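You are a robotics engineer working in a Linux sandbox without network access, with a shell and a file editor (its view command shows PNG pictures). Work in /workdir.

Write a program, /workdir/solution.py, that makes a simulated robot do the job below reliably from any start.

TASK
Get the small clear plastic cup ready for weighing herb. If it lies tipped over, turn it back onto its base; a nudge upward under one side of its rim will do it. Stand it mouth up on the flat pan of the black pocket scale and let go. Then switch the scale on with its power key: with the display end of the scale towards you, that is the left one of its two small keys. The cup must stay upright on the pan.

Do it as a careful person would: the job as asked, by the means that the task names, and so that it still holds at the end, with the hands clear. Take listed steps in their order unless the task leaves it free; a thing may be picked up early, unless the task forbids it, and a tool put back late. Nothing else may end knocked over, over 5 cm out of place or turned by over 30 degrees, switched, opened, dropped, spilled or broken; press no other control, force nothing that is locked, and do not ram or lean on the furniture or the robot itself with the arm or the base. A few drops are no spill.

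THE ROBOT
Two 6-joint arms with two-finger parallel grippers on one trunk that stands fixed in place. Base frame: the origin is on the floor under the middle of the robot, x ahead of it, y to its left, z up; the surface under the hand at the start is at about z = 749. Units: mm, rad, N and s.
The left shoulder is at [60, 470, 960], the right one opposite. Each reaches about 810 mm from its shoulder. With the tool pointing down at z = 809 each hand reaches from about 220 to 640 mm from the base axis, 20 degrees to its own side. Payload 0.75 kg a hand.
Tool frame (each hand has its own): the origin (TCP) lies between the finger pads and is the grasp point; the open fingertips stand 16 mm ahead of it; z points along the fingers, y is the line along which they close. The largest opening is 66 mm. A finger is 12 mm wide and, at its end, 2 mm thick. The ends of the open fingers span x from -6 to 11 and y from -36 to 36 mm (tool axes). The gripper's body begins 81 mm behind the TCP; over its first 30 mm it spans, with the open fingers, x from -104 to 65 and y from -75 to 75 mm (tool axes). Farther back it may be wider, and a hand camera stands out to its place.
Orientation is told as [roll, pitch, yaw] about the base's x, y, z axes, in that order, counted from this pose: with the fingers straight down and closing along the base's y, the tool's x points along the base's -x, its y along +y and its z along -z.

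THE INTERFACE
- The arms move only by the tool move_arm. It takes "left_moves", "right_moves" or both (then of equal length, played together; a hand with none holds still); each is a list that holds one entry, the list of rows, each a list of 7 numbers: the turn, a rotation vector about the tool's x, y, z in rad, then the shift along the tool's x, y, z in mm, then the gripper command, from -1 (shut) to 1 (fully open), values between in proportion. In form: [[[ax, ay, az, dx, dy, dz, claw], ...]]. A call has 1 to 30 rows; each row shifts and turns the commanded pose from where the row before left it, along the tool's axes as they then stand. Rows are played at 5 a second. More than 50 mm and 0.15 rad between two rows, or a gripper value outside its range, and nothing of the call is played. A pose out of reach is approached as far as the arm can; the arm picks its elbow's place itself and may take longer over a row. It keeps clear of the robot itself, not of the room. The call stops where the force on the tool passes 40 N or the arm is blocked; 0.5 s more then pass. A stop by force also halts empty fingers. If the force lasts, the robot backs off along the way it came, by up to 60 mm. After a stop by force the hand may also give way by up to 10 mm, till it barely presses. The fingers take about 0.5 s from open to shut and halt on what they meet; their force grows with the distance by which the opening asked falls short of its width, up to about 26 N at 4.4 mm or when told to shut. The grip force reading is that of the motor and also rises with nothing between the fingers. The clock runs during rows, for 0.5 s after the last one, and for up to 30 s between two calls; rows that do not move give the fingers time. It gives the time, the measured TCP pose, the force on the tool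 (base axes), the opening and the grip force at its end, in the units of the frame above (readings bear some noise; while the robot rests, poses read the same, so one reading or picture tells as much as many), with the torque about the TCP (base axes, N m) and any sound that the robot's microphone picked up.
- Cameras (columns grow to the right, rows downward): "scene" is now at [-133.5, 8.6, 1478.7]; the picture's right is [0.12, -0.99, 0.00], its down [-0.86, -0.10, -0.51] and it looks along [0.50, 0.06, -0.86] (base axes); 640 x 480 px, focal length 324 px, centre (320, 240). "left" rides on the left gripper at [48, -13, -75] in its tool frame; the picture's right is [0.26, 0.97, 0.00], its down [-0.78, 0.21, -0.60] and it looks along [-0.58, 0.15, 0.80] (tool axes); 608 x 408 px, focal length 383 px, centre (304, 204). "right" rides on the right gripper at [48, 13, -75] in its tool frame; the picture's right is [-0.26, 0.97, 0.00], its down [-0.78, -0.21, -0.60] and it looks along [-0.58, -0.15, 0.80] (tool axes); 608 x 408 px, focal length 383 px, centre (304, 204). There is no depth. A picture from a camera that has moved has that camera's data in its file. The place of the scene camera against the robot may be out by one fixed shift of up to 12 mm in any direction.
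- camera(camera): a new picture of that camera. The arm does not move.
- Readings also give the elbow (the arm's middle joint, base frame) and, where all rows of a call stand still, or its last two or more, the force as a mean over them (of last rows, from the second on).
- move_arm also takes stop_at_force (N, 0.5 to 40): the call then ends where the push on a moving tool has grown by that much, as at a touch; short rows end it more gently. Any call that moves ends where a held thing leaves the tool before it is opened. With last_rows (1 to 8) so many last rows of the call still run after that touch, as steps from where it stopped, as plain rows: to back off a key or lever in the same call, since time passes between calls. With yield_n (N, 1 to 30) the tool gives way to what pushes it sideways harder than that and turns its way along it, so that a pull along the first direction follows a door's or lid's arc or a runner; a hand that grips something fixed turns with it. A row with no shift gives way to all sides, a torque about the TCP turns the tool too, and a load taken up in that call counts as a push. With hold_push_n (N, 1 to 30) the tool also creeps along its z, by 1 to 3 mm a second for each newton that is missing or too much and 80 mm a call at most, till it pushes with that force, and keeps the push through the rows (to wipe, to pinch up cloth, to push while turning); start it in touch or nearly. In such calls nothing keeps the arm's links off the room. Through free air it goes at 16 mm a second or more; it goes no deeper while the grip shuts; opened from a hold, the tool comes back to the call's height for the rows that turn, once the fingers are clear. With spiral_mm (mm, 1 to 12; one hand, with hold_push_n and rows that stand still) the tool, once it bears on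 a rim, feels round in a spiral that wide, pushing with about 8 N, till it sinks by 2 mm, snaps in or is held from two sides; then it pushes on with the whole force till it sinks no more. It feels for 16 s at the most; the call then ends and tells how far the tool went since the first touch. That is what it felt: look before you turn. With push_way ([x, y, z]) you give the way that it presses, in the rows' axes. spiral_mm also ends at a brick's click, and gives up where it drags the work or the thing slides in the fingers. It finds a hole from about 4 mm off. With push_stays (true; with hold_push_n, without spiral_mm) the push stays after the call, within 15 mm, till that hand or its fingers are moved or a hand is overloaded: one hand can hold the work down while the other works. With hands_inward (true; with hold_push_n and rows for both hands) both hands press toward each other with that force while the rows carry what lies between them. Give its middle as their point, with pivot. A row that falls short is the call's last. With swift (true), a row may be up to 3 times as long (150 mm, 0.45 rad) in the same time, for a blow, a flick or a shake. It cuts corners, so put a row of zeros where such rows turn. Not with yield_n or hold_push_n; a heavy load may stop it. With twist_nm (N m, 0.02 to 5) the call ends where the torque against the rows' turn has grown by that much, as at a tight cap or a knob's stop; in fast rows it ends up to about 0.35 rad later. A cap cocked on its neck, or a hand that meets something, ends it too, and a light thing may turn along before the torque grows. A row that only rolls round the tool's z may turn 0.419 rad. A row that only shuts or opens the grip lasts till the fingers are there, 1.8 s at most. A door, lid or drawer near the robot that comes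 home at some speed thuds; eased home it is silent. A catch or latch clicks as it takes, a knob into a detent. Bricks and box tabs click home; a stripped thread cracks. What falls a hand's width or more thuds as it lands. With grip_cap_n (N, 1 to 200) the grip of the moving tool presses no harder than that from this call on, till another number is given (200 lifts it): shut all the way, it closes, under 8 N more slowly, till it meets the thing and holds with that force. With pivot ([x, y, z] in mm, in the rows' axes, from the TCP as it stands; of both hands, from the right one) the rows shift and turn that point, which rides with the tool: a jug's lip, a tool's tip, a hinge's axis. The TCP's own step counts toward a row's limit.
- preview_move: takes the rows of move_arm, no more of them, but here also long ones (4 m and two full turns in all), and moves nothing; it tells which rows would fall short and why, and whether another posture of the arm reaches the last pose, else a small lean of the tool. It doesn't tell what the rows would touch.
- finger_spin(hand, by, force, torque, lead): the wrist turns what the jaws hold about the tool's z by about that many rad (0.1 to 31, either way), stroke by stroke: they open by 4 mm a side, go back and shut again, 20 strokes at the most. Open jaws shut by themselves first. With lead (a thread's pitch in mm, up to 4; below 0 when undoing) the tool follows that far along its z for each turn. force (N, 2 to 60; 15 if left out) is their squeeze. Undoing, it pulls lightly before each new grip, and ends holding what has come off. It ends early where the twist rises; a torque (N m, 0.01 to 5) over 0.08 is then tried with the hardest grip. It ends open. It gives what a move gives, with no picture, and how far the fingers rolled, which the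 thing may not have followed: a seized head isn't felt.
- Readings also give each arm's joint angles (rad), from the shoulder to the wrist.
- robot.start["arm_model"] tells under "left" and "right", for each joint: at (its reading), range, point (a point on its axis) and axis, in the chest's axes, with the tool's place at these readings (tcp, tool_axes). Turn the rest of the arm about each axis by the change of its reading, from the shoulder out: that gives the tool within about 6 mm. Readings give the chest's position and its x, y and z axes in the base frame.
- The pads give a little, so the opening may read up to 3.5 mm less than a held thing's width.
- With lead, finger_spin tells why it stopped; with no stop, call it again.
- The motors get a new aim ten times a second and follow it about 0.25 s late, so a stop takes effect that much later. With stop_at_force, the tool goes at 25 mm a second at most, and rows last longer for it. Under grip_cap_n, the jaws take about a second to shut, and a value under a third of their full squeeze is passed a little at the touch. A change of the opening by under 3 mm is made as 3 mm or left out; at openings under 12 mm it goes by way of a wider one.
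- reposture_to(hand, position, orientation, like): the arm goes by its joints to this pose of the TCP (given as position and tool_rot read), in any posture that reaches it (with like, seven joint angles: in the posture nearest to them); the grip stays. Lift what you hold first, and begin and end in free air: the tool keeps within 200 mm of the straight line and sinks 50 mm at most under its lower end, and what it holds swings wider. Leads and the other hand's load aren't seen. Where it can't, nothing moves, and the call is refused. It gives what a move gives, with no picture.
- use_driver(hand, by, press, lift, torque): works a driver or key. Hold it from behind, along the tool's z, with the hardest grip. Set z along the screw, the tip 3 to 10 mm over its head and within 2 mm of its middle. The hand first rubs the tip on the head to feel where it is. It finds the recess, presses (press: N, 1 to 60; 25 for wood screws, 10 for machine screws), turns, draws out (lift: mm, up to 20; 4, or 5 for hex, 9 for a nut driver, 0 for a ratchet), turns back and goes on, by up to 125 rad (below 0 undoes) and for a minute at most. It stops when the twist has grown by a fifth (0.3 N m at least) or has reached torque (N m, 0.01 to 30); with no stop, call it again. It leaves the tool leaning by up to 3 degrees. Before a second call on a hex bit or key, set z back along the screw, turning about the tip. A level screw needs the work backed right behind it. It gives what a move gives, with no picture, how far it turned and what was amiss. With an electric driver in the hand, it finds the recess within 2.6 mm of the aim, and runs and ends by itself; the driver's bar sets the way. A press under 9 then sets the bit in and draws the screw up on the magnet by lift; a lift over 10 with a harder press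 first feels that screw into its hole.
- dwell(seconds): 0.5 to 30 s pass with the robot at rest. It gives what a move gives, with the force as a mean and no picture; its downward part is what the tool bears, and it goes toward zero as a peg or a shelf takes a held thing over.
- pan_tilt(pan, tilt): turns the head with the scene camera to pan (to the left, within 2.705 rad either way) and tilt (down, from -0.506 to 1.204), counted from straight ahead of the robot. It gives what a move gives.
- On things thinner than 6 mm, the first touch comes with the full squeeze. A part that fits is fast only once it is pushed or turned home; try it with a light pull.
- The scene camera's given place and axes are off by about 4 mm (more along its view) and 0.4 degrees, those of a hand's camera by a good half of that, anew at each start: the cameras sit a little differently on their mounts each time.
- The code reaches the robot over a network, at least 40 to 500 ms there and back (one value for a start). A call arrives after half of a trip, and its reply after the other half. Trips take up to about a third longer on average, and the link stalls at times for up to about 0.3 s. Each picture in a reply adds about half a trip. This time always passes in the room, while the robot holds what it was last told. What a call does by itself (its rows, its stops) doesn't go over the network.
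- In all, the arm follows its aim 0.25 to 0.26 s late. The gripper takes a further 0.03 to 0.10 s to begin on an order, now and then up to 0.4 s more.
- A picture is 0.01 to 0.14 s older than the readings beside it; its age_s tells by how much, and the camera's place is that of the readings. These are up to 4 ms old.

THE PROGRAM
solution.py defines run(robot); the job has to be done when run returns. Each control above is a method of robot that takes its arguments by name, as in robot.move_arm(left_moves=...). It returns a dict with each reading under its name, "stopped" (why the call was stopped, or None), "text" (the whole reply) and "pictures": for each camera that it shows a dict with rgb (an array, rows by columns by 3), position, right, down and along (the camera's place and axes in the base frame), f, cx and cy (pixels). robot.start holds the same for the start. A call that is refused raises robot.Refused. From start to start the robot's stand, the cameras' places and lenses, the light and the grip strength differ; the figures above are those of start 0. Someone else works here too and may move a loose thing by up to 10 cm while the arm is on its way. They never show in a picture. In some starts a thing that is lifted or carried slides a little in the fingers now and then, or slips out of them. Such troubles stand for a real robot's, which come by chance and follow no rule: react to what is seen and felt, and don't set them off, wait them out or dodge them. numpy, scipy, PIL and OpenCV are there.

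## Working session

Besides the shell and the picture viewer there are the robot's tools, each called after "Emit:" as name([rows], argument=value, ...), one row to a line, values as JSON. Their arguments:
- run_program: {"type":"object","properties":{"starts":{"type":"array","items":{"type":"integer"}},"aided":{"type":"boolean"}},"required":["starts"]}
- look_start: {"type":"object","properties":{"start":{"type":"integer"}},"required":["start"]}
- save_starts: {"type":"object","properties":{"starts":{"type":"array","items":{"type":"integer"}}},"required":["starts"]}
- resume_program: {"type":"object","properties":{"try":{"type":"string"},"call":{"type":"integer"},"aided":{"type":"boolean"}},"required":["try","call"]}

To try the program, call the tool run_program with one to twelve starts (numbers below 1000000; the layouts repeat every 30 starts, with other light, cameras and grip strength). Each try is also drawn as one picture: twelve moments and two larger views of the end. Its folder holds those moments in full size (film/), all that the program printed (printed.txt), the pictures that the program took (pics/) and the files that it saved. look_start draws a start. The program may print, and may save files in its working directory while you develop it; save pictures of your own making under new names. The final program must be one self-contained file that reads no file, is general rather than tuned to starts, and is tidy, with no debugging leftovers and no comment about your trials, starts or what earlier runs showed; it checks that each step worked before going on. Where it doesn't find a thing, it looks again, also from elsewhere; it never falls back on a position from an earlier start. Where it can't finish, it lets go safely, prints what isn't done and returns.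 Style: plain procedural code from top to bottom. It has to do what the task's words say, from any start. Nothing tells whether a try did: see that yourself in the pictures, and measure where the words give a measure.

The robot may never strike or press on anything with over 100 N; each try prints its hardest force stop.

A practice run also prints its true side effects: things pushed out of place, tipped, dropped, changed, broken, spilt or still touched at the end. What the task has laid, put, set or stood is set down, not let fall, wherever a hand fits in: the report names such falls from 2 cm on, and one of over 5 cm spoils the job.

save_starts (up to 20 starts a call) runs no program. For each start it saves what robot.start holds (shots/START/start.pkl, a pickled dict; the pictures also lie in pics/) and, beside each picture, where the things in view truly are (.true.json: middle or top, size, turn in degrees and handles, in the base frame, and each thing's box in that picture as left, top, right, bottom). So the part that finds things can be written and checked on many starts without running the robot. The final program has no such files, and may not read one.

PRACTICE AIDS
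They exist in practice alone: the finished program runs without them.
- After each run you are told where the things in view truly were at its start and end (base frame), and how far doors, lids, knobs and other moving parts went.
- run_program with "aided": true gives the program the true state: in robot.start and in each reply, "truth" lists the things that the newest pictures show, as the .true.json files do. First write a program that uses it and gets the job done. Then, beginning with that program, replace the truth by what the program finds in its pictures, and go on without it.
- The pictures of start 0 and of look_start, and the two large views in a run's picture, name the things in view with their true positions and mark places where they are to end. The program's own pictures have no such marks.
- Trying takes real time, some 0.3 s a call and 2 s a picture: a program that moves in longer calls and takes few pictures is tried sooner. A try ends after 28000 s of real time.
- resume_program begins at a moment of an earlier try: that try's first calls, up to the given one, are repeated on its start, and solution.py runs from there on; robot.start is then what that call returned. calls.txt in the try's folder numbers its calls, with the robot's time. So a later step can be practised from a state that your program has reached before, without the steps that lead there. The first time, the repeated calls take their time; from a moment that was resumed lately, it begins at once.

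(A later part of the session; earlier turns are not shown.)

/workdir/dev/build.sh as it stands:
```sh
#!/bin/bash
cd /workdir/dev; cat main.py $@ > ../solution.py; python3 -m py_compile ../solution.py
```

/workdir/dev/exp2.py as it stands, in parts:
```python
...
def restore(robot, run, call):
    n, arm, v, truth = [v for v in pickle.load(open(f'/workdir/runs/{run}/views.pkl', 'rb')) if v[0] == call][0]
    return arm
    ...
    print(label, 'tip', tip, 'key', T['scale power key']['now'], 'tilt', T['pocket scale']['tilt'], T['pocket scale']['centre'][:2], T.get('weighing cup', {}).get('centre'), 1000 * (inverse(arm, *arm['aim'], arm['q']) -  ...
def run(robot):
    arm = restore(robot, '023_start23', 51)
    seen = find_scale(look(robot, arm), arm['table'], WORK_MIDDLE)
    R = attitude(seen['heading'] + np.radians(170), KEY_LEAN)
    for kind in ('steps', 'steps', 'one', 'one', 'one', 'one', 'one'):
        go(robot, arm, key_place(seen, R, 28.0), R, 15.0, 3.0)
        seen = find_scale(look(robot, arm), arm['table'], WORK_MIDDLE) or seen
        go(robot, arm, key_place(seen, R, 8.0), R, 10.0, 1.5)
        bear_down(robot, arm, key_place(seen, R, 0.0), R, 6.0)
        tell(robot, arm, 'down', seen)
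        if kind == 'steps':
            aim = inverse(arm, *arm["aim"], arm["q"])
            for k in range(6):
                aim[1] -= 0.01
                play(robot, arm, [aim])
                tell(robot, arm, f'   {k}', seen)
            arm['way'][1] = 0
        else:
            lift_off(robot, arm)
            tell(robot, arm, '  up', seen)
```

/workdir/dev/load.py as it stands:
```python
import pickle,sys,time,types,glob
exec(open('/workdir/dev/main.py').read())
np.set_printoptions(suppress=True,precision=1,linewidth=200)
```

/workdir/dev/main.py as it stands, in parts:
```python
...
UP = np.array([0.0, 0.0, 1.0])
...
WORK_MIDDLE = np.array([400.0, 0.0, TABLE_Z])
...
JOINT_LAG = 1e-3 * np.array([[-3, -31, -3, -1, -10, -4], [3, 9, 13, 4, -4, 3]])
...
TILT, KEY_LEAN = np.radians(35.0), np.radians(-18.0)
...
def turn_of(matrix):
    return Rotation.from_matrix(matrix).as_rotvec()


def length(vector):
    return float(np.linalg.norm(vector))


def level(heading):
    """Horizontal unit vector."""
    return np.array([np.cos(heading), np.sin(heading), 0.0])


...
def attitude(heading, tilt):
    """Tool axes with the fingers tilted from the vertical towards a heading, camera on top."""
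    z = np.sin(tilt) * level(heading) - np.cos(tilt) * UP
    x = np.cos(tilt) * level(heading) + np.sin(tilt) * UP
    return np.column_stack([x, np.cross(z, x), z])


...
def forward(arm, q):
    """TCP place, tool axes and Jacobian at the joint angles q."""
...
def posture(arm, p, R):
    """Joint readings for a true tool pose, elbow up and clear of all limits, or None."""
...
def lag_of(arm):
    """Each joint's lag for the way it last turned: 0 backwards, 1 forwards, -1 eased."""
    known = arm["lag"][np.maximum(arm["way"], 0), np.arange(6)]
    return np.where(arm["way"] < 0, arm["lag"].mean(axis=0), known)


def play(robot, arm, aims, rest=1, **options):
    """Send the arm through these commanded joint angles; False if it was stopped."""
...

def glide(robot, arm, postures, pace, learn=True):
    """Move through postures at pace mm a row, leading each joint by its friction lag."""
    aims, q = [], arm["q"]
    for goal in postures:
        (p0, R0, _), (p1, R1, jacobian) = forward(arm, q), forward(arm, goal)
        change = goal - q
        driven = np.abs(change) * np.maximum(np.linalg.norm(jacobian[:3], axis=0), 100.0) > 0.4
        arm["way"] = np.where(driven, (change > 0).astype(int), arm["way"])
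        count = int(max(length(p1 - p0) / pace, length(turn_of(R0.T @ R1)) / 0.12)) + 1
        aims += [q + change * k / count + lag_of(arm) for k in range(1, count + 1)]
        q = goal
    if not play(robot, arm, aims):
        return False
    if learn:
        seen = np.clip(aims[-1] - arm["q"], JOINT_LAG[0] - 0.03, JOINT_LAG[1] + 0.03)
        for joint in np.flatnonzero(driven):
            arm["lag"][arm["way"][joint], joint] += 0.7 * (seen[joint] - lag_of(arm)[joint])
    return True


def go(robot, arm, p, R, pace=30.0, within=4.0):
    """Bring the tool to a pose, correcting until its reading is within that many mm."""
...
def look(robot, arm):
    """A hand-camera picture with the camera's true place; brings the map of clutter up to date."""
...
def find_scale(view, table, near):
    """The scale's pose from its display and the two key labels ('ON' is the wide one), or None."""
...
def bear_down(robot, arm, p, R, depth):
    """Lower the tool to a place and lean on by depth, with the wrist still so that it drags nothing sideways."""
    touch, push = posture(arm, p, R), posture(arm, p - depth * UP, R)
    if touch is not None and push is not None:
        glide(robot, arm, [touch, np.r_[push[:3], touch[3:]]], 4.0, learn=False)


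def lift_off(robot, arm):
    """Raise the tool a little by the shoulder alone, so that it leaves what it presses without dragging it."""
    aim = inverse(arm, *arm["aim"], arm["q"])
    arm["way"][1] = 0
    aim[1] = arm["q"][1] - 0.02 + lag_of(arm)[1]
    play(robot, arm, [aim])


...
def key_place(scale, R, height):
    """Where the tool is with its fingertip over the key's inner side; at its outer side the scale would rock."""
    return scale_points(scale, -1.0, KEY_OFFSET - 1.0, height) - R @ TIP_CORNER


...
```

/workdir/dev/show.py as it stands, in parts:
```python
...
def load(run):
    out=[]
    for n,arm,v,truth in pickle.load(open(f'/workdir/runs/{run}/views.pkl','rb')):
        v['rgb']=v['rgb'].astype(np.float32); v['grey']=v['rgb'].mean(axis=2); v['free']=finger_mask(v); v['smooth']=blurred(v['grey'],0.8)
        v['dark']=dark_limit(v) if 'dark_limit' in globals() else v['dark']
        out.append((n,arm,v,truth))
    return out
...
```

```bash
cd /workdir && python3 - <<'E'
s=open('dev/main.py').read()
old=s[s.index('def glide('):s.index('def go(')]
new='''def leading_aims(arm, postures, pace):
    """Commands that take the arm through postures at pace mm a row, and the joints that the last stretch drives."""
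    aims, q = [], arm["q"]
    for goal in postures:
        (p0, R0, _), (p1, R1, jacobian) = forward(arm, q), forward(arm, goal)
        change = goal - q
        driven = np.abs(change) * np.maximum(np.linalg.norm(jacobian[:3], axis=0), 100.0) > 0.4
        arm["way"] = np.where(driven, (change > 0).astype(int), arm["way"])
        count = int(max(length(p1 - p0) / pace, length(turn_of(R0.T @ R1)) / 0.12)) + 1
        aims += [q + change * k / count + lag_of(arm) for k in range(1, count + 1)]
        q = goal
    return aims, driven


def glide(robot, arm, postures, pace, learn=True):
    """Move through postures, leading each joint by its friction lag, and learn how large that is."""
    aims, driven = leading_aims(arm, postures, pace)
    if not play(robot, arm, aims):
        return False
    if learn:
        seen = np.clip(aims[-1] - arm["q"], JOINT_LAG[0] - 0.03, JOINT_LAG[1] + 0.03)
        for joint in np.flatnonzero(driven):
            arm["lag"][arm["way"][joint], joint] += 0.7 * (seen[joint] - lag_of(arm)[joint])
    return True


'''
s=s.replace(old,new)
open('dev/main.py','w').write(s)
s=open('dev/exp2.py').read()
s=s[:s.index('def run(robot):')]+'''
def tap(robot, arm, p, R, depth, inward, hold):
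    touch, push = posture(arm, p, R), posture(arm, p - depth * UP, R)
    aims = leading_aims(arm, [touch, np.r_[push[:3], touch[3:]]], 4.0)[0]
    arm['way'][1] = 0
    away = aims[-1] + posture(arm, p + inward, R) - touch
    away[1] = touch[1] - 0.02 + lag_of(arm)[1]
    play(robot, arm, aims + aims[-1:] * hold + [away])
def run(robot):
    here = np.array(robot.start['right_position'])
    best = min([(length(v[1]['read'][0] - here), r, v[0]) for r in RUNS for v in pickle.load(open(f'/workdir/runs/{r}/views.pkl', 'rb'))])
    arm = restore(robot, *best[1:])
    seen = find_scale(look(robot, arm), arm['table'], WORK_MIDDLE)
    R = attitude(seen['heading'] + np.radians(170), KEY_LEAN)
    for kind in ('tap0', 'tap2', 'two'):
        out = []
        for k in range(7):
            go(robot, arm, key_place(seen, R, 8.0), R, 10.0, 1.5)
            if kind == 'two':
                bear_down(robot, arm, key_place(seen, R, 0.0), R, 6.0); lift_off(robot, arm)
            else:
                tap(robot, arm, key_place(seen, R, 0.0), R, 6.0, -float(kind[3]) * np.cross(UP, level(seen['heading'])), 1)
            go(robot, arm, key_place(seen, R, 28.0), R, 15.0, 3.0)
            cam = robot.camera
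            def camera(**kw):
                r = cam(**kw); T.update({t['name']: t for t in r['truth']}); return r
            robot.camera = camera
            seen = find_scale(look(robot, arm), arm['table'], WORK_MIDDLE) or seen
            robot.camera = cam
            out.append(f"{int(seen['on'])} c{T['weighing cup']['centre'][0]:.0f},{T['weighing cup']['centre'][1]:.0f},{T['weighing cup']['yaw']:.0f} s{T['pocket scale']['centre'][1]:.0f},{T['pocket scale']['yaw']:.0f}")
        print(kind, ' | '.join(out))
T = {}
RUNS = ['023_start23', '023_start27', '023_start31', '023_start32']
'''
open('dev/exp2.py','w').write(s)
E
dev/build.sh exp2.py; grep -A1 switch_on runs/023_start{27,31}/log.txt | cut -c1-80
```

```text
runs/023_start27/log.txt:[48] choose switch_on 135 ('right', 171)
runs/023_start27/log.txt-[52]   scale (([398.2, -96.4, 759.7]), 0.6, False) true
--
runs/023_start31/log.txt:[46] choose switch_on 133 ('right', 170)
runs/023_start31/log.txt-[51]   scale (([459.4, -56. , 763.5]), 0.0, False) true
```

Emit:
resume_program(try="023_start23", call=51, aided=true)

```text
start 23: the program ran to its end; ended at 263 s after 118 calls; force stops 0; side effects: none; picture: runs/027_start23/film.png
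truly, at the start (base frame, mm): weighing cup middle [413.0, 14.0, 767.0], turned -158.0 degrees; scale pan top [442.0, -100.0, 763.0], turned -90.0 degrees; scale power key middle [406.0, -82.0, 761.0], slid to -0.0 (shut 0.0, open 1.0); pocket scale middle [430.0, -100.0, 756.0], turned -90.0 degrees; dial middle [400.0, 110.0, 797.0], turned to -0.0 degrees (shut 0.0, open 355.0); kitchen timer middle [400.0, 110.0, 766.0], turned -90.0 degrees; wooden pestle middle [663.0, -323.0, 766.0], turned 16.0 degrees; tea bag middle [560.0, 245.0, 753.0]; sealed sachet middle [763.0, -163.0, 797.0], turned -94.0 degrees; spare plastic liner sheet middle [615.0, 71.0, 749.0], its own corners [[505.0, 156.0, 749.0], [505.0, -14.0, 749.0], [725.0, -14.0, 750.0], [725.0, 156.0, 749.0]], 100% lying open; sealed sachet middle [764.0, -181.0, 797.0], turned -94.0 degrees; sealed sachet middle [763.0, -155.0, 797.0], turned -94.0 degrees; sealed sachet middle [765.0, -185.0, 796.0], turned -94.0 degrees; sealed sachet middle [764.0, -159.0, 796.0], turned -94.0 degrees; sealed sachet middle [763.0, -151.0, 796.0], turned -94.0 degrees; sealed sachet middle [766.0, -177.0, 796.0], turned -94.0 degrees
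truly, at the end (base frame, mm): weighing cup middle [445.0, -92.0, 781.0], turned -122.0 degrees; scale power key middle [409.0, -77.0, 761.0], slid to -0.0 (shut 0.0, open 1.0); scale tare key middle [406.0, -113.0, 761.0], slid to -0.0 (shut 0.0, open 1.0); pocket scale middle [432.0, -97.0, 756.0], turned -95.0 degrees; dial middle [400.0, 110.0, 797.0], turned to -0.0 degrees (shut 0.0, open 355.0); kitchen timer middle [400.0, 110.0, 766.0], turned -90.0 degrees; spare plastic liner sheet middle [615.0, 71.0, 749.0], its own corners [[505.0, 156.0, 749.0], [505.0, -14.0, 749.0], [725.0, -14.0, 750.0], [725.0, 156.0, 749.0]], 100% lying open; wooden pestle middle [663.0, -323.0, 766.0], turned 16.0 degrees; tea bag middle [560.0, 245.0, 753.0]; sponge middle [565.0, 455.0, 765.0]; tea bag middle [650.0, 235.0, 753.0]; cardboard box middle [843.0, -114.0, 799.0], turned -94.0 degrees; stacked drawstring tea bag middle [859.0, -132.0, 813.0], turned -98.0 degrees
truly, parts that move: scale power key slides from 0 (shut) to 1 (open) mm: -0 at the start, -0 to 1 on the way, -0 at the end; dial turns from 0 (shut) to 355 (open) degrees: -0 at the start, -0 to -0 on the way, -0 at the end; scale tare key slides from 0 (shut) to 1 (open) mm: -0 at the start, -0 to -0 on the way, -0 at the end
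tap0 1 c443,-97,-115 s-100,-90 | 0 c443,-94,-116 s-99,-91 | 1 c443,-94,-118 s-99,-92 | 0 c443,-94,-118 s-99,-92 | 1 c443,-94,-118 s-99,-92 | 0 c443,-94,-118 s-99,-92 | 1 c444,-94,-118 s-99,-92
tap2 0 c444,-94,-118 s-99,-92 | 1 c444,-94,-118 s-99,-92 | 0 c444,-93,-119 s-98,-92 | 1 c444,-93,-121 s-98,-94 | 0 c444,-93,-121 s-98,-94 | 1 c444,-93,-121 s-98,-94 | 0 c444,-93,-121 s-98,-94
two 1 c444,-93,-121 s-98,-94 | 0 c444,-93,-121 s-97,-94 | 1 c445,-93,-121 s-97,-94 | 0 c445,-92,-122 s-97,-95 | 1 c445,-92,-122 s-97,-95 | 0 c445,-92,-122 s-97,-95 | 1 c445,-92,-122 s-97,-95
```

```bash
cd /workdir; cat dev/build.sh; wc -l dev/main.py; sed -n 1,330p dev/main.py
```

```text
#!/bin/bash
cd /workdir/dev; cat main.py $@ > ../solution.py; python3 -m py_compile ../solution.py
966 dev/main.py
"""Stand the weighing cup on the pocket scale and switch the scale on.

The arms' readings are some degrees and millimetres off, so every contact is
aimed from a hand-camera picture taken close to it, and checked with another.
Units are mm, rad and s; places are in the robot's base frame.
"""
import cv2
import numpy as np
from scipy.optimize import least_squares
from scipy.spatial.transform import Rotation

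UP = np.array([0.0, 0.0, 1.0])
TOOL_DOWN = np.diag([-1.0, 1.0, -1.0])
TABLE_Z = 749.0
SAFE_Z = TABLE_Z + 120.0
WORK_MIDDLE = np.array([400.0, 0.0, TABLE_Z])
PARKING = np.array([300.0, 310.0, 1020.0])

# The arm: which readings are real joints, how far each trails its command when it
# turns backwards / forwards, and how far its zero and its readings may be out.
JOINTS = [0, 1, 3, 4, 5, 6]
JOINT_LAG = 1e-3 * np.array([[-3, -31, -3, -1, -10, -4], [3, 9, 13, 4, -4, 3]])
OFFSET_SPREAD = np.radians([1.2, 1.2, 1.2, 3.0, 3.0, 3.0])
JOINT_PLAY = np.radians([0.07, 0.07, 0.07, 0.15, 0.15, 0.15])

# The hand, in tool axes; a finger's y counts from its pad.
FULL_OPENING = 66.0
TIP_CORNER = np.array([8.6, 0.0, 16.0])
FINGER_EDGES = np.array([[(8.6, 1.8, 16), (18.2, 21.6, -30)], [(-1.3, 0, 16), (-17.1, 4.4, -30)],
                         [(8.6, 0, 16), (-1.3, 0, 16)]])
FINGER_WEDGE = np.array([(8.6, 0, 16), (8.6, 1.8, 16), (-1.3, 0, 16), (-1.3, 1.8, 16),
                         (19.5, 4.5, -36), (19.5, 24.2, -36), (-26, 6.5, -56), (-26, 28, -56)])
FINGER_ROOT = np.array([(19.5, 4.5, -36), (19.5, 27, -36), (26.5, 5, -45), (26.5, 28, -45),
                        (26.5, 6, -62), (26.5, 28, -62), (-10, 6, -62), (-10, 28, -62)])
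LOW_PARTS = (((0, 33, -3), 14.0), ((0, -33, -3), 14.0), ((-104, 0, -85), 30.0))  # middle, radius
RIM_IN_HAND = np.array([3.0, 0.0, 0.0])
TILT, KEY_LEAN = np.radians(35.0), np.radians(-18.0)

# The things. Offsets on the scale count from the middle of its display.
CUP_BASE_R, CUP_RIM_R, CUP_HEIGHT = 14.8, 21.0, 35.0
CUP_SLANT = np.arctan2(CUP_RIM_R - CUP_BASE_R, CUP_HEIGHT)
UPRIGHT = 0.8  # least upward part of a standing cup's axis
KEY_Z, PAN_Z = 13.0, 14.0
KEY_OFFSET, PAN_OFFSET = 18.0, 36.5
CUP_AREA, DISPLAY_AREA = 1600.0, 380.0
CARRY_HEIGHT, CLUTTER_HEIGHT = 25.0, 45.0
FIT_REACHES = (12, 9, 6, 4, 3, 2, 1.5)  # how far from an outline its edges are sought, round by round

# Views of the worktop (ahead, across, height, heading and tilt in degrees), and steps of a search.
CALIBRATION_POSES = ((-20, 10, 170, 85, 35), (20, -45, 130, 100, 25), (-60, -40, 120, 75, 30),
                     (10, 40, 125, 78, 37), (-90, -20, 150, 95, 30), (-40, -90, 140, 110, 35))
SEARCH_STEPS = ((0, 0), (70, 0), (-70, 0), (0, -120), (0, 120), (100, -100), (100, 100),
                (-100, -100), (-100, 100), (0, -240), (0, 240), (160, 0))
STEPS = ("righting the cup", "standing it on the pan", "switching the scale on")


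class Unfinished(Exception):
    """The job cannot be carried on; the message says what is left."""


# ---------------------------------------------------------------- geometry

def turn(vector):
    return Rotation.from_rotvec(vector).as_matrix()


def turn_of(matrix):
    return Rotation.from_matrix(matrix).as_rotvec()


def length(vector):
    return float(np.linalg.norm(vector))


def level(heading):
    """Horizontal unit vector."""
    return np.array([np.cos(heading), np.sin(heading), 0.0])


def heading_of(vector):
    return float(np.arctan2(vector[1], vector[0]))


def attitude(heading, tilt):
    """Tool axes with the fingers tilted from the vertical towards a heading, camera on top."""
    z = np.sin(tilt) * level(heading) - np.cos(tilt) * UP
    x = np.cos(tilt) * level(heading) + np.sin(tilt) * UP
    return np.column_stack([x, np.cross(z, x), z])


# ---------------------------------------------------------------- arm

def make_arm(robot, name):
    """An arm's chain of joints and all that is learnt about it on the way."""
    start = robot.start
    model = start["arm_model"][name]
    chest, axes = np.array(start["chest position"]), np.array(start["chest axes"])
    joint_axes = np.array(model["axis"])[JOINTS] @ axes
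    arm = {
        "name": name,
        "side": 1.0 if name == "left" else -1.0,
        "at": np.array(model["at"])[JOINTS],
        "range": np.array(model["range"])[JOINTS],
        "points": np.array(model["point"])[JOINTS] @ axes + chest,
        "axes": joint_axes / np.linalg.norm(joint_axes, axis=1, keepdims=True),
        "tcp": np.array(model["tcp"]) @ axes + chest,
        "tool": turn(turn_of((np.array(model["tool_axes"]) @ axes).T)),
        "lag": JOINT_LAG.copy(),
        "way": np.full(6, -1),
        "claw": 1.0,
        "offset": np.zeros(6),
        "table": None,
        "parked": False,
        "mount": np.zeros(3),
        "clutter": coloured_spots(make_view(start["pictures"]["scene"])),
    }
    take_reading(arm, start)
    arm["aim"] = p, R = arm["read"]
    view = make_view(start["pictures"][name])
    arm["camera"] = (R.T @ (view["eye"] - p), turn(turn_of(R.T @ view["axes"])))
    return arm


def forward(arm, q):
    """TCP place, tool axes and Jacobian at the joint angles q."""
    R, shift, axes, points = np.eye(3), np.zeros(3), [], []
    for axis, point, angle in zip(arm["axes"], arm["points"], q - arm["at"]):
        axes.append(R @ axis)
        points.append(R @ point + shift)
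        step = cv2.Rodrigues(axis * angle)[0]
        shift = shift + R @ (point - step @ point)
        R = R @ step
    p = R @ arm["tcp"] + shift
    return p, R @ arm["tool"], np.hstack([np.cross(axes, p - np.array(points)), axes]).T


def inverse(arm, p, R, seed):
    """Joint angles near the seed that give a tool pose, or None."""
    q = np.array(seed, float)
    weight = np.repeat([1.0, 200.0], 3)
    for _ in range(40):
        here, axes, jacobian = forward(arm, q)
        error = weight * np.r_[p - here, turn_of(R @ axes.T)]
        if length(error) < 0.02:
            return q
        jacobian = weight[:, None] * jacobian
        step = np.linalg.solve(jacobian.T @ jacobian + 9.0 * np.eye(6), jacobian.T @ error)
        q += step * min(1.0, 0.35 / np.abs(step).max())
    return None


def posture(arm, p, R):
    """Joint readings for a true tool pose, elbow up and clear of all limits, or None."""
    wrist = p - length(arm["tcp"] - arm["points"][4]) * R[:, 2]
    seed = np.array([-arm["side"] * heading_of(wrist - arm["points"][1]), 0.8, 1.1, 0.0, 0.0, 0.0])
    _, straight, jacobian = forward(arm, seed)
    senses = np.sign(np.sum(jacobian[3:, 3:] * straight[:, [2, 1, 2]], axis=0))
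    first, bend, last = Rotation.from_matrix(straight.T @ R).as_euler("ZYZ")
    seed[3:] = senses * ([first, bend, last] if senses[1] > 0 else [first + np.pi, -bend, last + np.pi])
    q = inverse(arm, p, R, seed)
    if q is None:
        return None
    q = (q - arm["offset"] + np.pi) % (2 * np.pi) - np.pi
    inside = np.all(q > arm["range"][:, 0] + 0.06) and np.all(q < arm["range"][:, 1] - 0.06)
    return q if inside and q[2] > 0.45 and q[4] > 0.2 and abs(q[3]) < 1.7 else None


def take_reading(arm, reply):
    """Note the tool's reading, and from it the joint angles more finely than they are told."""
    name = arm["name"]
    arm["read"] = (np.array(reply[name + "_position"], float),
                   Rotation.from_euler("xyz", reply[name + "_tool_rot"]).as_matrix() @ TOOL_DOWN)
    arm["width"] = reply[name + "_gripper_width"]
    coarse = np.array(reply[name + "_joint angles"])[JOINTS]
    fine = inverse(arm, *arm["read"], coarse)
    arm["q"] = coarse if fine is None else fine


def tool_pose(arm):
    """Where the tool truly is."""
    return forward(arm, arm["q"] + arm["offset"])[:2]


def lag_of(arm):
    """Each joint's lag for the way it last turned: 0 backwards, 1 forwards, -1 eased."""
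    known = arm["lag"][np.maximum(arm["way"], 0), np.arange(6)]
    return np.where(arm["way"] < 0, arm["lag"].mean(axis=0), known)


def play(robot, arm, aims, rest=1, **options):
    """Send the arm through these commanded joint angles; False if it was stopped."""
    rows = []
    p, R = arm["aim"]
    for q in aims:
        goal, goal_R, _ = forward(arm, q)
        spin = turn_of(R.T @ goal_R)
        parts = int(max(length(goal - p) / 48.0, length(spin) / 0.14)) + 1
        shift = (goal - p) / parts
        for _ in range(parts):
            rows.append([*(spin / parts), *(R.T @ shift), arm["claw"]])
            p, R = p + shift, R @ turn(spin / parts)
    rows += [[0.0] * 6 + [arm["claw"]]] * rest
    arm["aim"] = (p, R)
    for first in range(0, len(rows), 30):
        batch = [[float(value) for value in row] for row in rows[first:first + 30]]
        reply = robot.move_arm(**{arm["name"] + "_moves": [batch]}, **options)
        take_reading(arm, reply)
        if reply["stopped"] or "short by" in reply["text"]:
            arm["aim"] = arm["read"]
            return False
    return True


def leading_aims(arm, postures, pace):
    """Commands that take the arm through postures at pace mm a row, and the joints that the last stretch drives."""
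    aims, q = [], arm["q"]
    for goal in postures:
        (p0, R0, _), (p1, R1, jacobian) = forward(arm, q), forward(arm, goal)
        change = goal - q
        driven = np.abs(change) * np.maximum(np.linalg.norm(jacobian[:3], axis=0), 100.0) > 0.4
        arm["way"] = np.where(driven, (change > 0).astype(int), arm["way"])
        count = int(max(length(p1 - p0) / pace, length(turn_of(R0.T @ R1)) / 0.12)) + 1
        aims += [q + change * k / count + lag_of(arm) for k in range(1, count + 1)]
        q = goal
    return aims, driven


def glide(robot, arm, postures, pace, learn=True):
    """Move through postures, leading each joint by its friction lag, and learn how large that is."""
    aims, driven = leading_aims(arm, postures, pace)
    if not play(robot, arm, aims):
        return False
    if learn:
        seen = np.clip(aims[-1] - arm["q"], JOINT_LAG[0] - 0.03, JOINT_LAG[1] + 0.03)
        for joint in np.flatnonzero(driven):
            arm["lag"][arm["way"][joint], joint] += 0.7 * (seen[joint] - lag_of(arm)[joint])
    return True


def go(robot, arm, p, R, pace=30.0, within=4.0):
    """Bring the tool to a pose, correcting until its reading is within that many mm."""
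    goal = posture(arm, p, R)
    if goal is None:
        return False
    for _ in range(5):
        if not glide(robot, arm, [goal], pace):
            return False
        if length(tool_pose(arm)[0] - p) < within:
            break
    return length(tool_pose(arm)[0] - p) < within + 4.0


def set_jaws(robot, arm, opening, **options):
    """Work the fingers, with the joints eased to the middle of their friction so that the hand stays put."""
    claw = 2.0 * opening / FULL_OPENING - 1.0
    if claw != arm["claw"]:
        arm["claw"], arm["way"] = claw, np.full(6, -1)
        play(robot, arm, [arm["q"] + lag_of(arm)], rest=4, **options)


# ---------------------------------------------------------------- pictures

def look(robot, arm):
    """A hand-camera picture with the camera's true place; brings the map of clutter up to date."""
    view = make_view(robot.camera(camera=arm["name"])["pictures"][arm["name"]])
    R = turn(turn_of(view["axes"] @ arm["camera"][1].T))
    q = inverse(arm, view["eye"] - R @ arm["camera"][0], R, arm["q"])
    view["q"], view["width"] = arm["q"] if q is None else q, arm["width"]
    view = placed(arm, view, arm["offset"])
    view["free"] = finger_mask(view)
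    view["smooth"] = blurred(view["grey"], 0.8)
    view["dark"] = 1.6 * np.percentile(view["grey"][view["free"] > 0], 30) + 12.0
    unseen = [spot for spot in arm["clutter"] if sample(view["free"], project(view, spot[None]))[0] < 0.5]
    arm["clutter"] = np.vstack([*unseen, coloured_spots(view)])
    return view


def make_view(picture):
    rgb = np.asarray(picture["rgb"])[..., :3].astype(np.float32)
    return {
        "rgb": rgb,
        "grey": rgb.mean(axis=2),
        "eye": np.array(picture["position"], float),
        "axes": np.column_stack([picture["right"], picture["down"], picture["along"]]),
        "f": picture["f"],
        "centre": np.array([picture["cx"], picture["cy"]]) - 0.5,
        "free": np.ones(rgb.shape[:2], np.float32),
    }


def placed(arm, view, offset):
    """The view with the camera where it truly is, given the joints' zero offsets."""
    p, R, _ = forward(arm, view["q"] + offset)
    return dict(view, p=p, R=R, eye=p + R @ (arm["camera"][0] + arm["mount"]), axes=R @ arm["camera"][1])


def project(view, points):
    local = (points - view["eye"]) @ view["axes"]
    return view["f"] * local[..., :2] / np.maximum(local[..., 2:], 1.0) + view["centre"]


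def on_level(view, pixels, z):
    """Where the rays through these pixels meet the height z."""
    flat = (np.asarray(pixels, float) - view["centre"]) / view["f"]
    rays = np.concatenate([flat, np.ones_like(flat[..., :1])], axis=-1) @ view["axes"].T
    return view["eye"] + rays * (z - view["eye"][2]) / np.minimum(rays[..., 2:], -0.05)


def sample(image, pixels):
    grid = np.asarray(pixels, np.float32)
    table = grid.reshape(-1, grid.shape[-2], 2)
    return cv2.remap(image, table, None, cv2.INTER_LINEAR).reshape(grid.shape[:-1] + image.shape[2:])


def blurred(image, sigma):
    return cv2.GaussianBlur(image, (0, 0), sigma)


def finger_points(shape, width, side):
    return (shape + [0.0, width / 2, 0.0]) * [1.0, side, 1.0]


def finger_mask(view):
    """1 where the picture shows the room, 0 on the fingers and at its border."""
    free = np.zeros(view["grey"].shape, np.uint8)
    free[1:-1, 1:-1] = 1
    for side in (-1, 1):
        for part in (FINGER_WEDGE, FINGER_ROOT):
            pixels = project(view, view["p"] + finger_points(part, view["width"], side) @ view["R"].T)
            cv2.fillConvexPoly(free, cv2.convexHull(pixels.round().astype(np.int32)), 0)
```

```bash
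cd /workdir; sed -n 330,660p dev/main.py
```

```text
            cv2.fillConvexPoly(free, cv2.convexHull(pixels.round().astype(np.int32)), 0)
    return cv2.erode(free, np.ones((7, 7), np.uint8)).astype(np.float32)


def coloured_spots(view):
    """Spots within reach, 5 mm apart, that strongly coloured things take up."""
    rgb = blurred(view["rgb"], 1.5)
    rows, cols = np.nonzero(np.ptp(rgb, axis=2) > 0.7 * rgb.mean(axis=2) + 20.0)
    spots = on_level(view, np.column_stack([cols, rows]), TABLE_Z + CLUTTER_HEIGHT)
    return 5.0 * np.unique(np.round(spots[np.linalg.norm(spots - WORK_MIDDLE, axis=1) < 330.0] / 5.0), axis=0)


# ---------------------------------------------------------------- calibration

def fit_mount(arm, views):
    """Find the camera's shift on its mount from the edges of the open fingers."""
    first = placed(dict(arm, mount=np.zeros(3)), views[0], arm["offset"])
    points, normals = [], []
    for side in (-1, 1):
        for edge, count in zip(FINGER_EDGES, (40, 40, 8)):
            ends = first["p"] + finger_points(edge, first["width"], side) @ first["R"].T
            run = np.diff(project(first, ends), axis=0)[0]
            points += list(ends[0] + np.outer(np.linspace(0.03, 0.97, count), ends[1] - ends[0]))
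            normals += [np.array([run[1], -run[0]]) / length(run)] * count
    points, normals = np.array(points), np.array(normals)
    logs = [blurred(np.log(view["grey"] + 15.0), 1.2) for view in views]
    slopes = [np.dstack(np.gradient(log)[::-1]) for log in logs]
    best = np.zeros(3)
    for step, reach in ((0.7, 11), (0.15, 5)):
        grid = np.stack(np.meshgrid(*[np.arange(-reach, reach + 1)] * 3), axis=-1)
        shifts = best + step * grid.reshape(-1, 3)
        pixels = project(first, points - (shifts @ first["R"].T)[:, None])
        score = sum(np.tanh(np.abs((sample(slope, pixels) * normals).sum(axis=2)) / 0.04).mean(axis=1)
                    for slope in slopes)
        best = shifts[score.argmax()]
    arm["mount"] = best


def worktop_texture(view, ground):
    """The worktop's marbling at the ground points, and where nothing covers it."""
    grey = blurred(view["grey"], 1.2)
    pixels = project(view, ground)
    usual = np.median(grey[view["free"] > 0])
    bare = sample(view["free"] * (grey < 1.6 * usual), pixels) > 0.99
    bare = cv2.erode(bare.astype(np.uint8), np.ones((9, 9), np.uint8)).astype(np.float32)
    log = np.log(sample(grey, pixels) + 10.0)
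    return (log - blurred(log * bare, 7) / (blurred(bare, 7) + 1e-6)) * bare, bare


def worktop_matches(one, two):
    """Pixels of two views that show the same spots of the worktop."""
    middle = np.mean([on_level(view, view["centre"], TABLE_Z) for view in (one, two)], axis=0)
    steps = np.arange(-200.0, 200.0, 0.8)
    ground = middle + np.stack(np.meshgrid(steps, steps, [0.0]), axis=-1)[:, :, 0]
    (first, bare_one), (second, bare_two) = worktop_texture(one, ground), worktop_texture(two, ground)
    half, search, pairs = 16, 22, []
    edge = half + search
    for row in range(edge, len(steps) - edge, 16):
        for col in range(edge, len(steps) - edge, 16):
            patch = np.s_[row - half:row + half + 1, col - half:col + half + 1]
            if bare_one[patch].min() < 1 or bare_two[patch].min() < 1:
                continue
            around = second[row - edge:row + edge + 1, col - edge:col + edge + 1]
            fit = cv2.matchTemplate(around, first[patch], cv2.TM_CCOEFF_NORMED)
            _, top, _, (x, y) = cv2.minMaxLoc(fit)
            if top < 0.7 or min(x, y) == 0 or max(x, y) == 2 * search:
                continue
            peak = [at + 0.5 * (a - b) / (a + b - 2 * top - 1e-9) - search for at, a, b in
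                    ((x, fit[y, x - 1], fit[y, x + 1]), (y, fit[y - 1, x], fit[y + 1, x]))]
            spot = ground[row, col]
            pairs.append([project(one, spot), project(two, spot + 0.8 * np.array([*peak, 0.0]))])
    return np.array(pairs).reshape(-1, 2, 2)


def fit_offsets(arm, views):
    """Find the joints' zero offsets and the worktop's height from how the worktop moves between views."""
    doubt = np.r_[OFFSET_SPREAD, 15.0, np.tile(JOINT_PLAY, len(views))]
    x = np.r_[arm["offset"], np.zeros(len(doubt) - 6)] / doubt
    for _ in range(2):
        views = [placed(arm, view, x[:6] * doubt[:6]) for view in views]
        links = [(a, b, worktop_matches(views[a], views[b])) for b in range(len(views)) for a in range(b)]

        def misfit(x):
            values = x * doubt
            moved = [placed(arm, view, values[:6] + play) for view, play in zip(views, values[7:].reshape(-1, 6))]
            gaps = np.vstack([project(moved[b], on_level(moved[a], pairs[:, 0], TABLE_Z + values[6])) - pairs[:, 1]
                              for a, b, pairs in links])
            return np.r_[(gaps / (1.0 + (gaps ** 2).sum(axis=1, keepdims=True) / slack ** 2) ** 0.45).ravel(), x]

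        for slack in (10.0, 1.0):
            fit = least_squares(misfit, x, max_nfev=25)
            x = fit.x
        agreeing = np.sum(np.abs(fit.fun[:-len(x)]) < 0.6) // 2
        if agreeing < 100 or np.abs(x).max() > 4.0:
            return False
    arm["offset"], arm["table"] = x[:6] * doubt[:6], TABLE_Z + x[6] * doubt[6]
    return True


# ---------------------------------------------------------------- the cup

def cup_rings(cup):
    """Points round the cup's base and round its rim."""
    axis = cup["axis"]
    across = np.cross(axis, [1.0, 0.0, 0.0] if abs(axis[0]) < 0.7 else [0.0, 1.0, 0.0])
    across /= length(across)
    angles = np.linspace(0.0, 2 * np.pi, 40, endpoint=False)
    ring = np.outer(np.cos(angles), across) + np.outer(np.sin(angles), np.cross(axis, across))
    half = axis * CUP_HEIGHT / 2
    return np.vstack([cup["centre"] - half + CUP_BASE_R * ring, cup["centre"] + half + CUP_RIM_R * ring])


def cup_outline(view, cup):
    """Evenly spread points of the cup's silhouette, with their outward normals in the picture."""
    rings = cup_rings(cup)
    pixels = project(view, rings)
    order = cv2.convexHull(pixels.astype(np.float32), returnPoints=False)[:, 0]
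    order = np.r_[order, order[0]]
    run = np.r_[0.0, np.cumsum(np.linalg.norm(np.diff(pixels[order], axis=0), axis=1))]
    marks = np.linspace(0.0, run[-1], 72, endpoint=False)
    points = np.column_stack([np.interp(marks, run, rings[order, k]) for k in range(3)])
    shown = project(view, points)
    along = np.roll(shown, -1, axis=0) - np.roll(shown, 1, axis=0)
    normals = along[:, ::-1] * [1.0, -1.0] / (np.linalg.norm(along, axis=1, keepdims=True) + 1e-9)
    return points, normals * np.sign(np.sum(normals * (shown - shown.mean(axis=0))))


def bright_edges(view, pixels, normals, reach):
    """How far along each normal the picture falls from bright to dark, and whether it does."""
    steps = np.linspace(-reach, reach, 41)
    lines = pixels[:, None] + steps[:, None] * normals[:, None]
    profile, free = sample(view["smooth"], lines), sample(view["free"], lines) > 0.99
    fall = np.maximum(profile[:, :-1] - profile[:, 1:], 0.0) * (free[:, :-1] & free[:, 1:])
    darker = np.minimum.accumulate(np.where(free, profile, 255.0)[:, ::-1], axis=1)[:, ::-1]
    fall *= darker[:, 1:] < view["dark"]
    peak = fall.argmax(axis=1)[:, None]
    near = np.abs(np.arange(40) - peak) * (reach / 20.0) <= max(2.0, reach / 20.0)
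    weight = np.maximum(fall - 0.3 * fall.max(axis=1, keepdims=True), 0.0) * near
    offset = (weight * (steps[:-1] + reach / 40.0)).sum(axis=1) / (weight.sum(axis=1) + 1e-9)
    return offset, (fall * near).sum(axis=1) > 0.25 * view["dark"]


def fit_cup(view, cup, sway, reaches):
    """Move a guessed cup until its silhouette lies on the picture's edges, and rate the match."""
    guess = cup
    spin = np.zeros(3)
    for reach in reaches:
        points, normals = cup_outline(view, cup)
        pixels = project(view, points)
        size = view["f"] / length(cup["centre"] - view["eye"])
        offset, found = bright_edges(view, pixels, normals, max(reach * size, 2.5))
        if found.sum() < 12:
            return dict(cup, match=0.0, shown=0.0)
        arms = points - cup["centre"]
        moves = [np.eye(3)[k] + 0 * arms for k in range(3)] + [np.cross(np.eye(3)[k], arms) / 20.0 for k in range(3)]
        slopes = np.column_stack([((project(view, points + 0.1 * move) - pixels) * normals).sum(axis=1) * 10
                                  for move in moves]) / size
        stiffness = np.array([1e-3, 1e-3, 0.02, *(0.05 / np.array(sway))])
        pull = np.r_[guess["centre"] - cup["centre"], -20.0 * spin]
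        step = np.zeros(6)
        for _ in range(4):
            miss = offset / size - slopes @ step
            weight = found / (1.0 + (miss / (0.25 * reach)) ** 2)
            step = np.linalg.solve(slopes.T @ (weight[:, None] * slopes) + np.diag(stiffness ** 2),
                                   slopes.T @ (weight * offset / size) + stiffness ** 2 * pull)
        spin += step[3:] / 20.0
        cup = dict(cup, centre=cup["centre"] + step[:3], axis=turn(step[3:] / 20.0) @ cup["axis"])
    shown = sample(view["free"], pixels) > 0.99
    snug = found & (np.abs(offset - size * slopes @ step) < max(0.5 * size, 0.8))
    inner = project(view, cup["centre"] + np.multiply.outer([0.3, 0.6, 0.85], points - cup["centre"]))
    filled = sample(view["smooth"], inner)[sample(view["free"], inner) > 0.99] > 0.9 * view["dark"]
    match = (snug & shown).sum() / max(shown.sum(), 24) * (filled.mean() if filled.size else 0.0)
    return dict(cup, match=float(match), shown=float(shown.mean()))


def resting_cups(spot, table):
    """The ways in which a cup can rest at a spot."""
    centre = np.array([spot[0], spot[1], table + CUP_HEIGHT / 2])
    lying = [np.cos(CUP_SLANT) * level(heading) + np.sin(CUP_SLANT) * UP for heading in np.arange(8) * np.pi / 4]
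    return [{"centre": centre, "axis": axis} for axis in [UP, *lying]]


def pale_spots(view, table):
    """Middles of the pale patches that are about as wide as the cup."""
    pale = (view["smooth"] > view["dark"]) & (np.ptp(view["rgb"], axis=2) < 0.3 * view["grey"]) & (view["free"] > 0)
    depth = blurred(cv2.distanceTransform(pale.astype(np.uint8), cv2.DIST_L2, 5), 1.0)
    spots = []
    for row, col in zip(*np.nonzero((depth >= cv2.dilate(depth, np.ones((9, 9), np.uint8))) & (depth > 2.0))):
        spot = on_level(view, [col, row], table + CUP_HEIGHT / 2)
        radius = depth[row, col] * ((spot - view["eye"]) @ view["axes"][:, 2]) / view["f"]
        if 9.0 < radius < 32.0 and all(length(spot - other) > 14.0 for other in spots):
            spots.append(spot)
    return spots


def find_cup(view, table, near):
    """The cup's pose, trying the pale patches nearest to a place, or None."""
    fits = []
    for spot in sorted(pale_spots(view, table), key=lambda spot: length(spot - near))[:6]:
        for guess in resting_cups(spot, table):
            sway = (0.02, 0.02, 3.0 if guess["axis"][2] < UPRIGHT else 0.02)
            cup = fit_cup(view, guess, sway, FIT_REACHES)
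            lift = cup["centre"][2] - guess["centre"][2]
            cup["rating"] = cup["match"] - (max(abs(lift - PAN_Z / 2) - PAN_Z / 2, 0.0) / 30.0) ** 2
            fits.append(cup)
    best = max(fits, key=lambda cup: cup["rating"], default=None)
    return best if best and best["rating"] > 0.65 and best["shown"] > 0.5 else None


def foot_of(cup):
    """The point that lies a cup's height below the middle of the rim."""
    return cup["centre"] + (cup["axis"] / 2 - UP) * CUP_HEIGHT


def base_contrast(view, cup):
    """How much brighter the picture is just inside the cup's base than just outside it."""
    ring = project(view, np.split(cup_rings(cup), 2)[0])
    middle = ring.mean(axis=0)
    inside, outside = (sample(view["smooth"], middle + size * (ring - middle)) for size in (0.9, 1.06))
    return np.mean(inside - outside)


def held_foot(view):
    """The way from the TCP to the spot that the held cup would stand on, however it has slid or swung."""
    guess = {"centre": view["p"] + view["R"] @ RIM_IN_HAND - UP * CUP_HEIGHT / 2, "axis": UP}
    cup = fit_cup(view, guess, (0.02, 0.02, 0.02), FIT_REACHES)
    if cup["match"] < 0.4:
        return foot_of(guess) - view["p"]
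    rim = foot_of(cup) + CUP_HEIGHT * UP
    axes = [turn(view["R"][:, 1] * swing) @ UP for swing in np.radians(np.arange(-30, 31))]
    contrasts = [base_contrast(view, {"centre": rim - axis * CUP_HEIGHT / 2, "axis": axis}) for axis in axes]
    axis = axes[np.argmax(contrasts)]
    return rim - CUP_HEIGHT * axis - CUP_BASE_R * length(axis[:2]) * UP - view["p"]


# ---------------------------------------------------------------- the scale

def scale_points(scale, along, across, rise=0.0):
    """Points given from the display's middle: towards the pan, and towards the power key."""
    along, across = np.broadcast_arrays(along, across)
    ahead = level(scale["heading"])
    return scale["display"] + rise * UP + along[..., None] * ahead + across[..., None] * np.cross(UP, ahead)


def pan_of(scale):
    return scale_points(scale, PAN_OFFSET, 0.0, PAN_Z - KEY_Z)


def displays(view, table):
    """Bright oblongs of the display's size on a dark ground, as rough scale poses."""
    found = []
    for share in (0.25, 0.6):
        bright = view["smooth"] > view["dark"] + share * (np.percentile(view["smooth"], 99.95) - view["dark"])
        for contour in cv2.findContours(bright.astype(np.uint8), cv2.RETR_LIST, cv2.CHAIN_APPROX_NONE)[0]:
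            if len(contour) < 20:
                continue
            ground = on_level(view, contour[:, 0], table + KEY_Z)[:, :2].astype(np.float32)
            middle, (a, b), angle = cv2.minAreaRect(ground)
            heading = np.radians(angle + (90.0 if a > b else 0.0))
            if 21 < max(a, b) < 36 and 9 < min(a, b) < 19.5 and cv2.contourArea(ground) > 0.8 * a * b:
                found.append({"display": np.array([*middle, table + KEY_Z]), "heading": heading})
    return found


def key_label(view, scale, across):
    """Pixel, strength and elongation of the white print on a key, sought round its place."""
    along_grid, across_grid = np.meshgrid(np.arange(-6, 6.1, 0.25), np.arange(-8, 8.1, 0.25), indexing="ij")
    pixels = project(view, scale_points(scale, along_grid, across + across_grid))
    patch = blurred(sample(view["grey"], pixels), 1.0)
    ink = cv2.morphologyEx(patch, cv2.MORPH_TOPHAT, np.ones((25, 1), np.uint8))
    inside = (np.abs(along_grid) < 2.6) & (np.abs(across_grid) < 4.0)
    body = blurred(ink, 4.0)
    row, col = np.unravel_index(np.argmax(body * inside), ink.shape)
    spot = np.array([along_grid[row, col], across_grid[row, col]])
    for _ in range(4):
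        window = (np.abs(along_grid - spot[0]) < 2.2) & (np.abs(across_grid - spot[1]) < 2.7)
        weight = np.maximum(ink - 0.3 * ink[window].max(), 0.0) * window + 1e-9
        spot = np.array([np.average(along_grid, weights=weight), np.average(across_grid, weights=weight)])
    spread = np.average((across_grid - spot[1]) ** 2 - (along_grid - spot[0]) ** 2, weights=weight)
    clear = sample(view["free"], pixels)[window].min() > 0.99
    strength = body[row, col] / np.median(patch[window]) if clear else 0.0
    return project(view, scale_points(scale, spot[0], across + spot[1])), strength, spread


def digits_shown(view, scale):
    """Whether dark digits stand on the display."""
    along, across = np.meshgrid(np.arange(-4.0, 4.1, 0.2), np.arange(-10.5, 10.6, 0.2), indexing="ij")
    patch = blurred(sample(view["grey"], project(view, scale_points(scale, along, across))), 1.0)
    ink = cv2.morphologyEx(patch, cv2.MORPH_BLACKHAT, np.ones((15, 15), np.uint8))
    return bool(np.mean(ink > 0.08 * np.median(patch)) > 0.12)


def find_scale(view, table, near):
    """The scale's pose from its display and the two key labels ('ON' is the wide one), or None."""
    for scale in sorted(displays(view, table), key=lambda scale: length(scale["display"] - near)):
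        for _ in range(2):
            labels = [key_label(view, scale, side * KEY_OFFSET) for side in (1, -1)]
            (power, _, wide), (tare, _, narrow) = sorted(labels, key=lambda label: -label[2])
            ends = on_level(view, [power, tare], scale["display"][2])
            ends = view["eye"] + (ends - view["eye"]) * 2 * KEY_OFFSET / max(length(ends[0] - ends[1]), 1.0)
            scale = {"display": ends.mean(axis=0), "heading": heading_of(ends[0] - ends[1]) - np.pi / 2}
        if min(label[1] for label in labels) > 0.06 and wide - narrow > 0.3 and abs(scale["display"][2] - table - KEY_Z) < 20:
            return dict(scale, on=digits_shown(view, scale))
    return None


def rough_places(picture, area):
    """Pale patches of about this area on the worktop in a scene picture, likeliest first."""
    view = make_view(picture)
    x, y = np.meshgrid(np.arange(200.0, 660.0, 2.0), np.arange(-400.0, 400.0, 2.0))
    ground = np.dstack([x, y, np.full_like(x, TABLE_Z + PAN_Z)])
    rgb = sample(view["rgb"], project(view, ground))
    grey = rgb.mean(axis=2)
    pale = (grey > 1.8 * np.percentile(grey, 30) + 35.0) & (np.ptp(rgb, axis=2) < 0.4 * grey)
    count, labels = cv2.connectedComponents(pale.astype(np.uint8))
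    rated = []
    for patch in (labels == label for label in range(1, count)):
        around = cv2.dilate(patch.astype(np.uint8), np.ones((11, 11), np.uint8)) > 0
        crowding = np.mean(grey[around & ~patch] > 0.6 * np.median(grey[patch]))
        place = ground[patch].mean(axis=0)
        misfit = abs(np.log(4.0 * patch.sum() / area)) + 2.0 * crowding + length(place - WORK_MIDDLE) / 400.0
        rated.append((misfit, place))
    return [place for misfit, place in sorted(rated, key=lambda item: item[0])[:2] if misfit < 1.6]


# ---------------------------------------------------------------- getting about

def raised(p):
    return np.array([p[0], p[1], max(p[2], SAFE_Z)])
```

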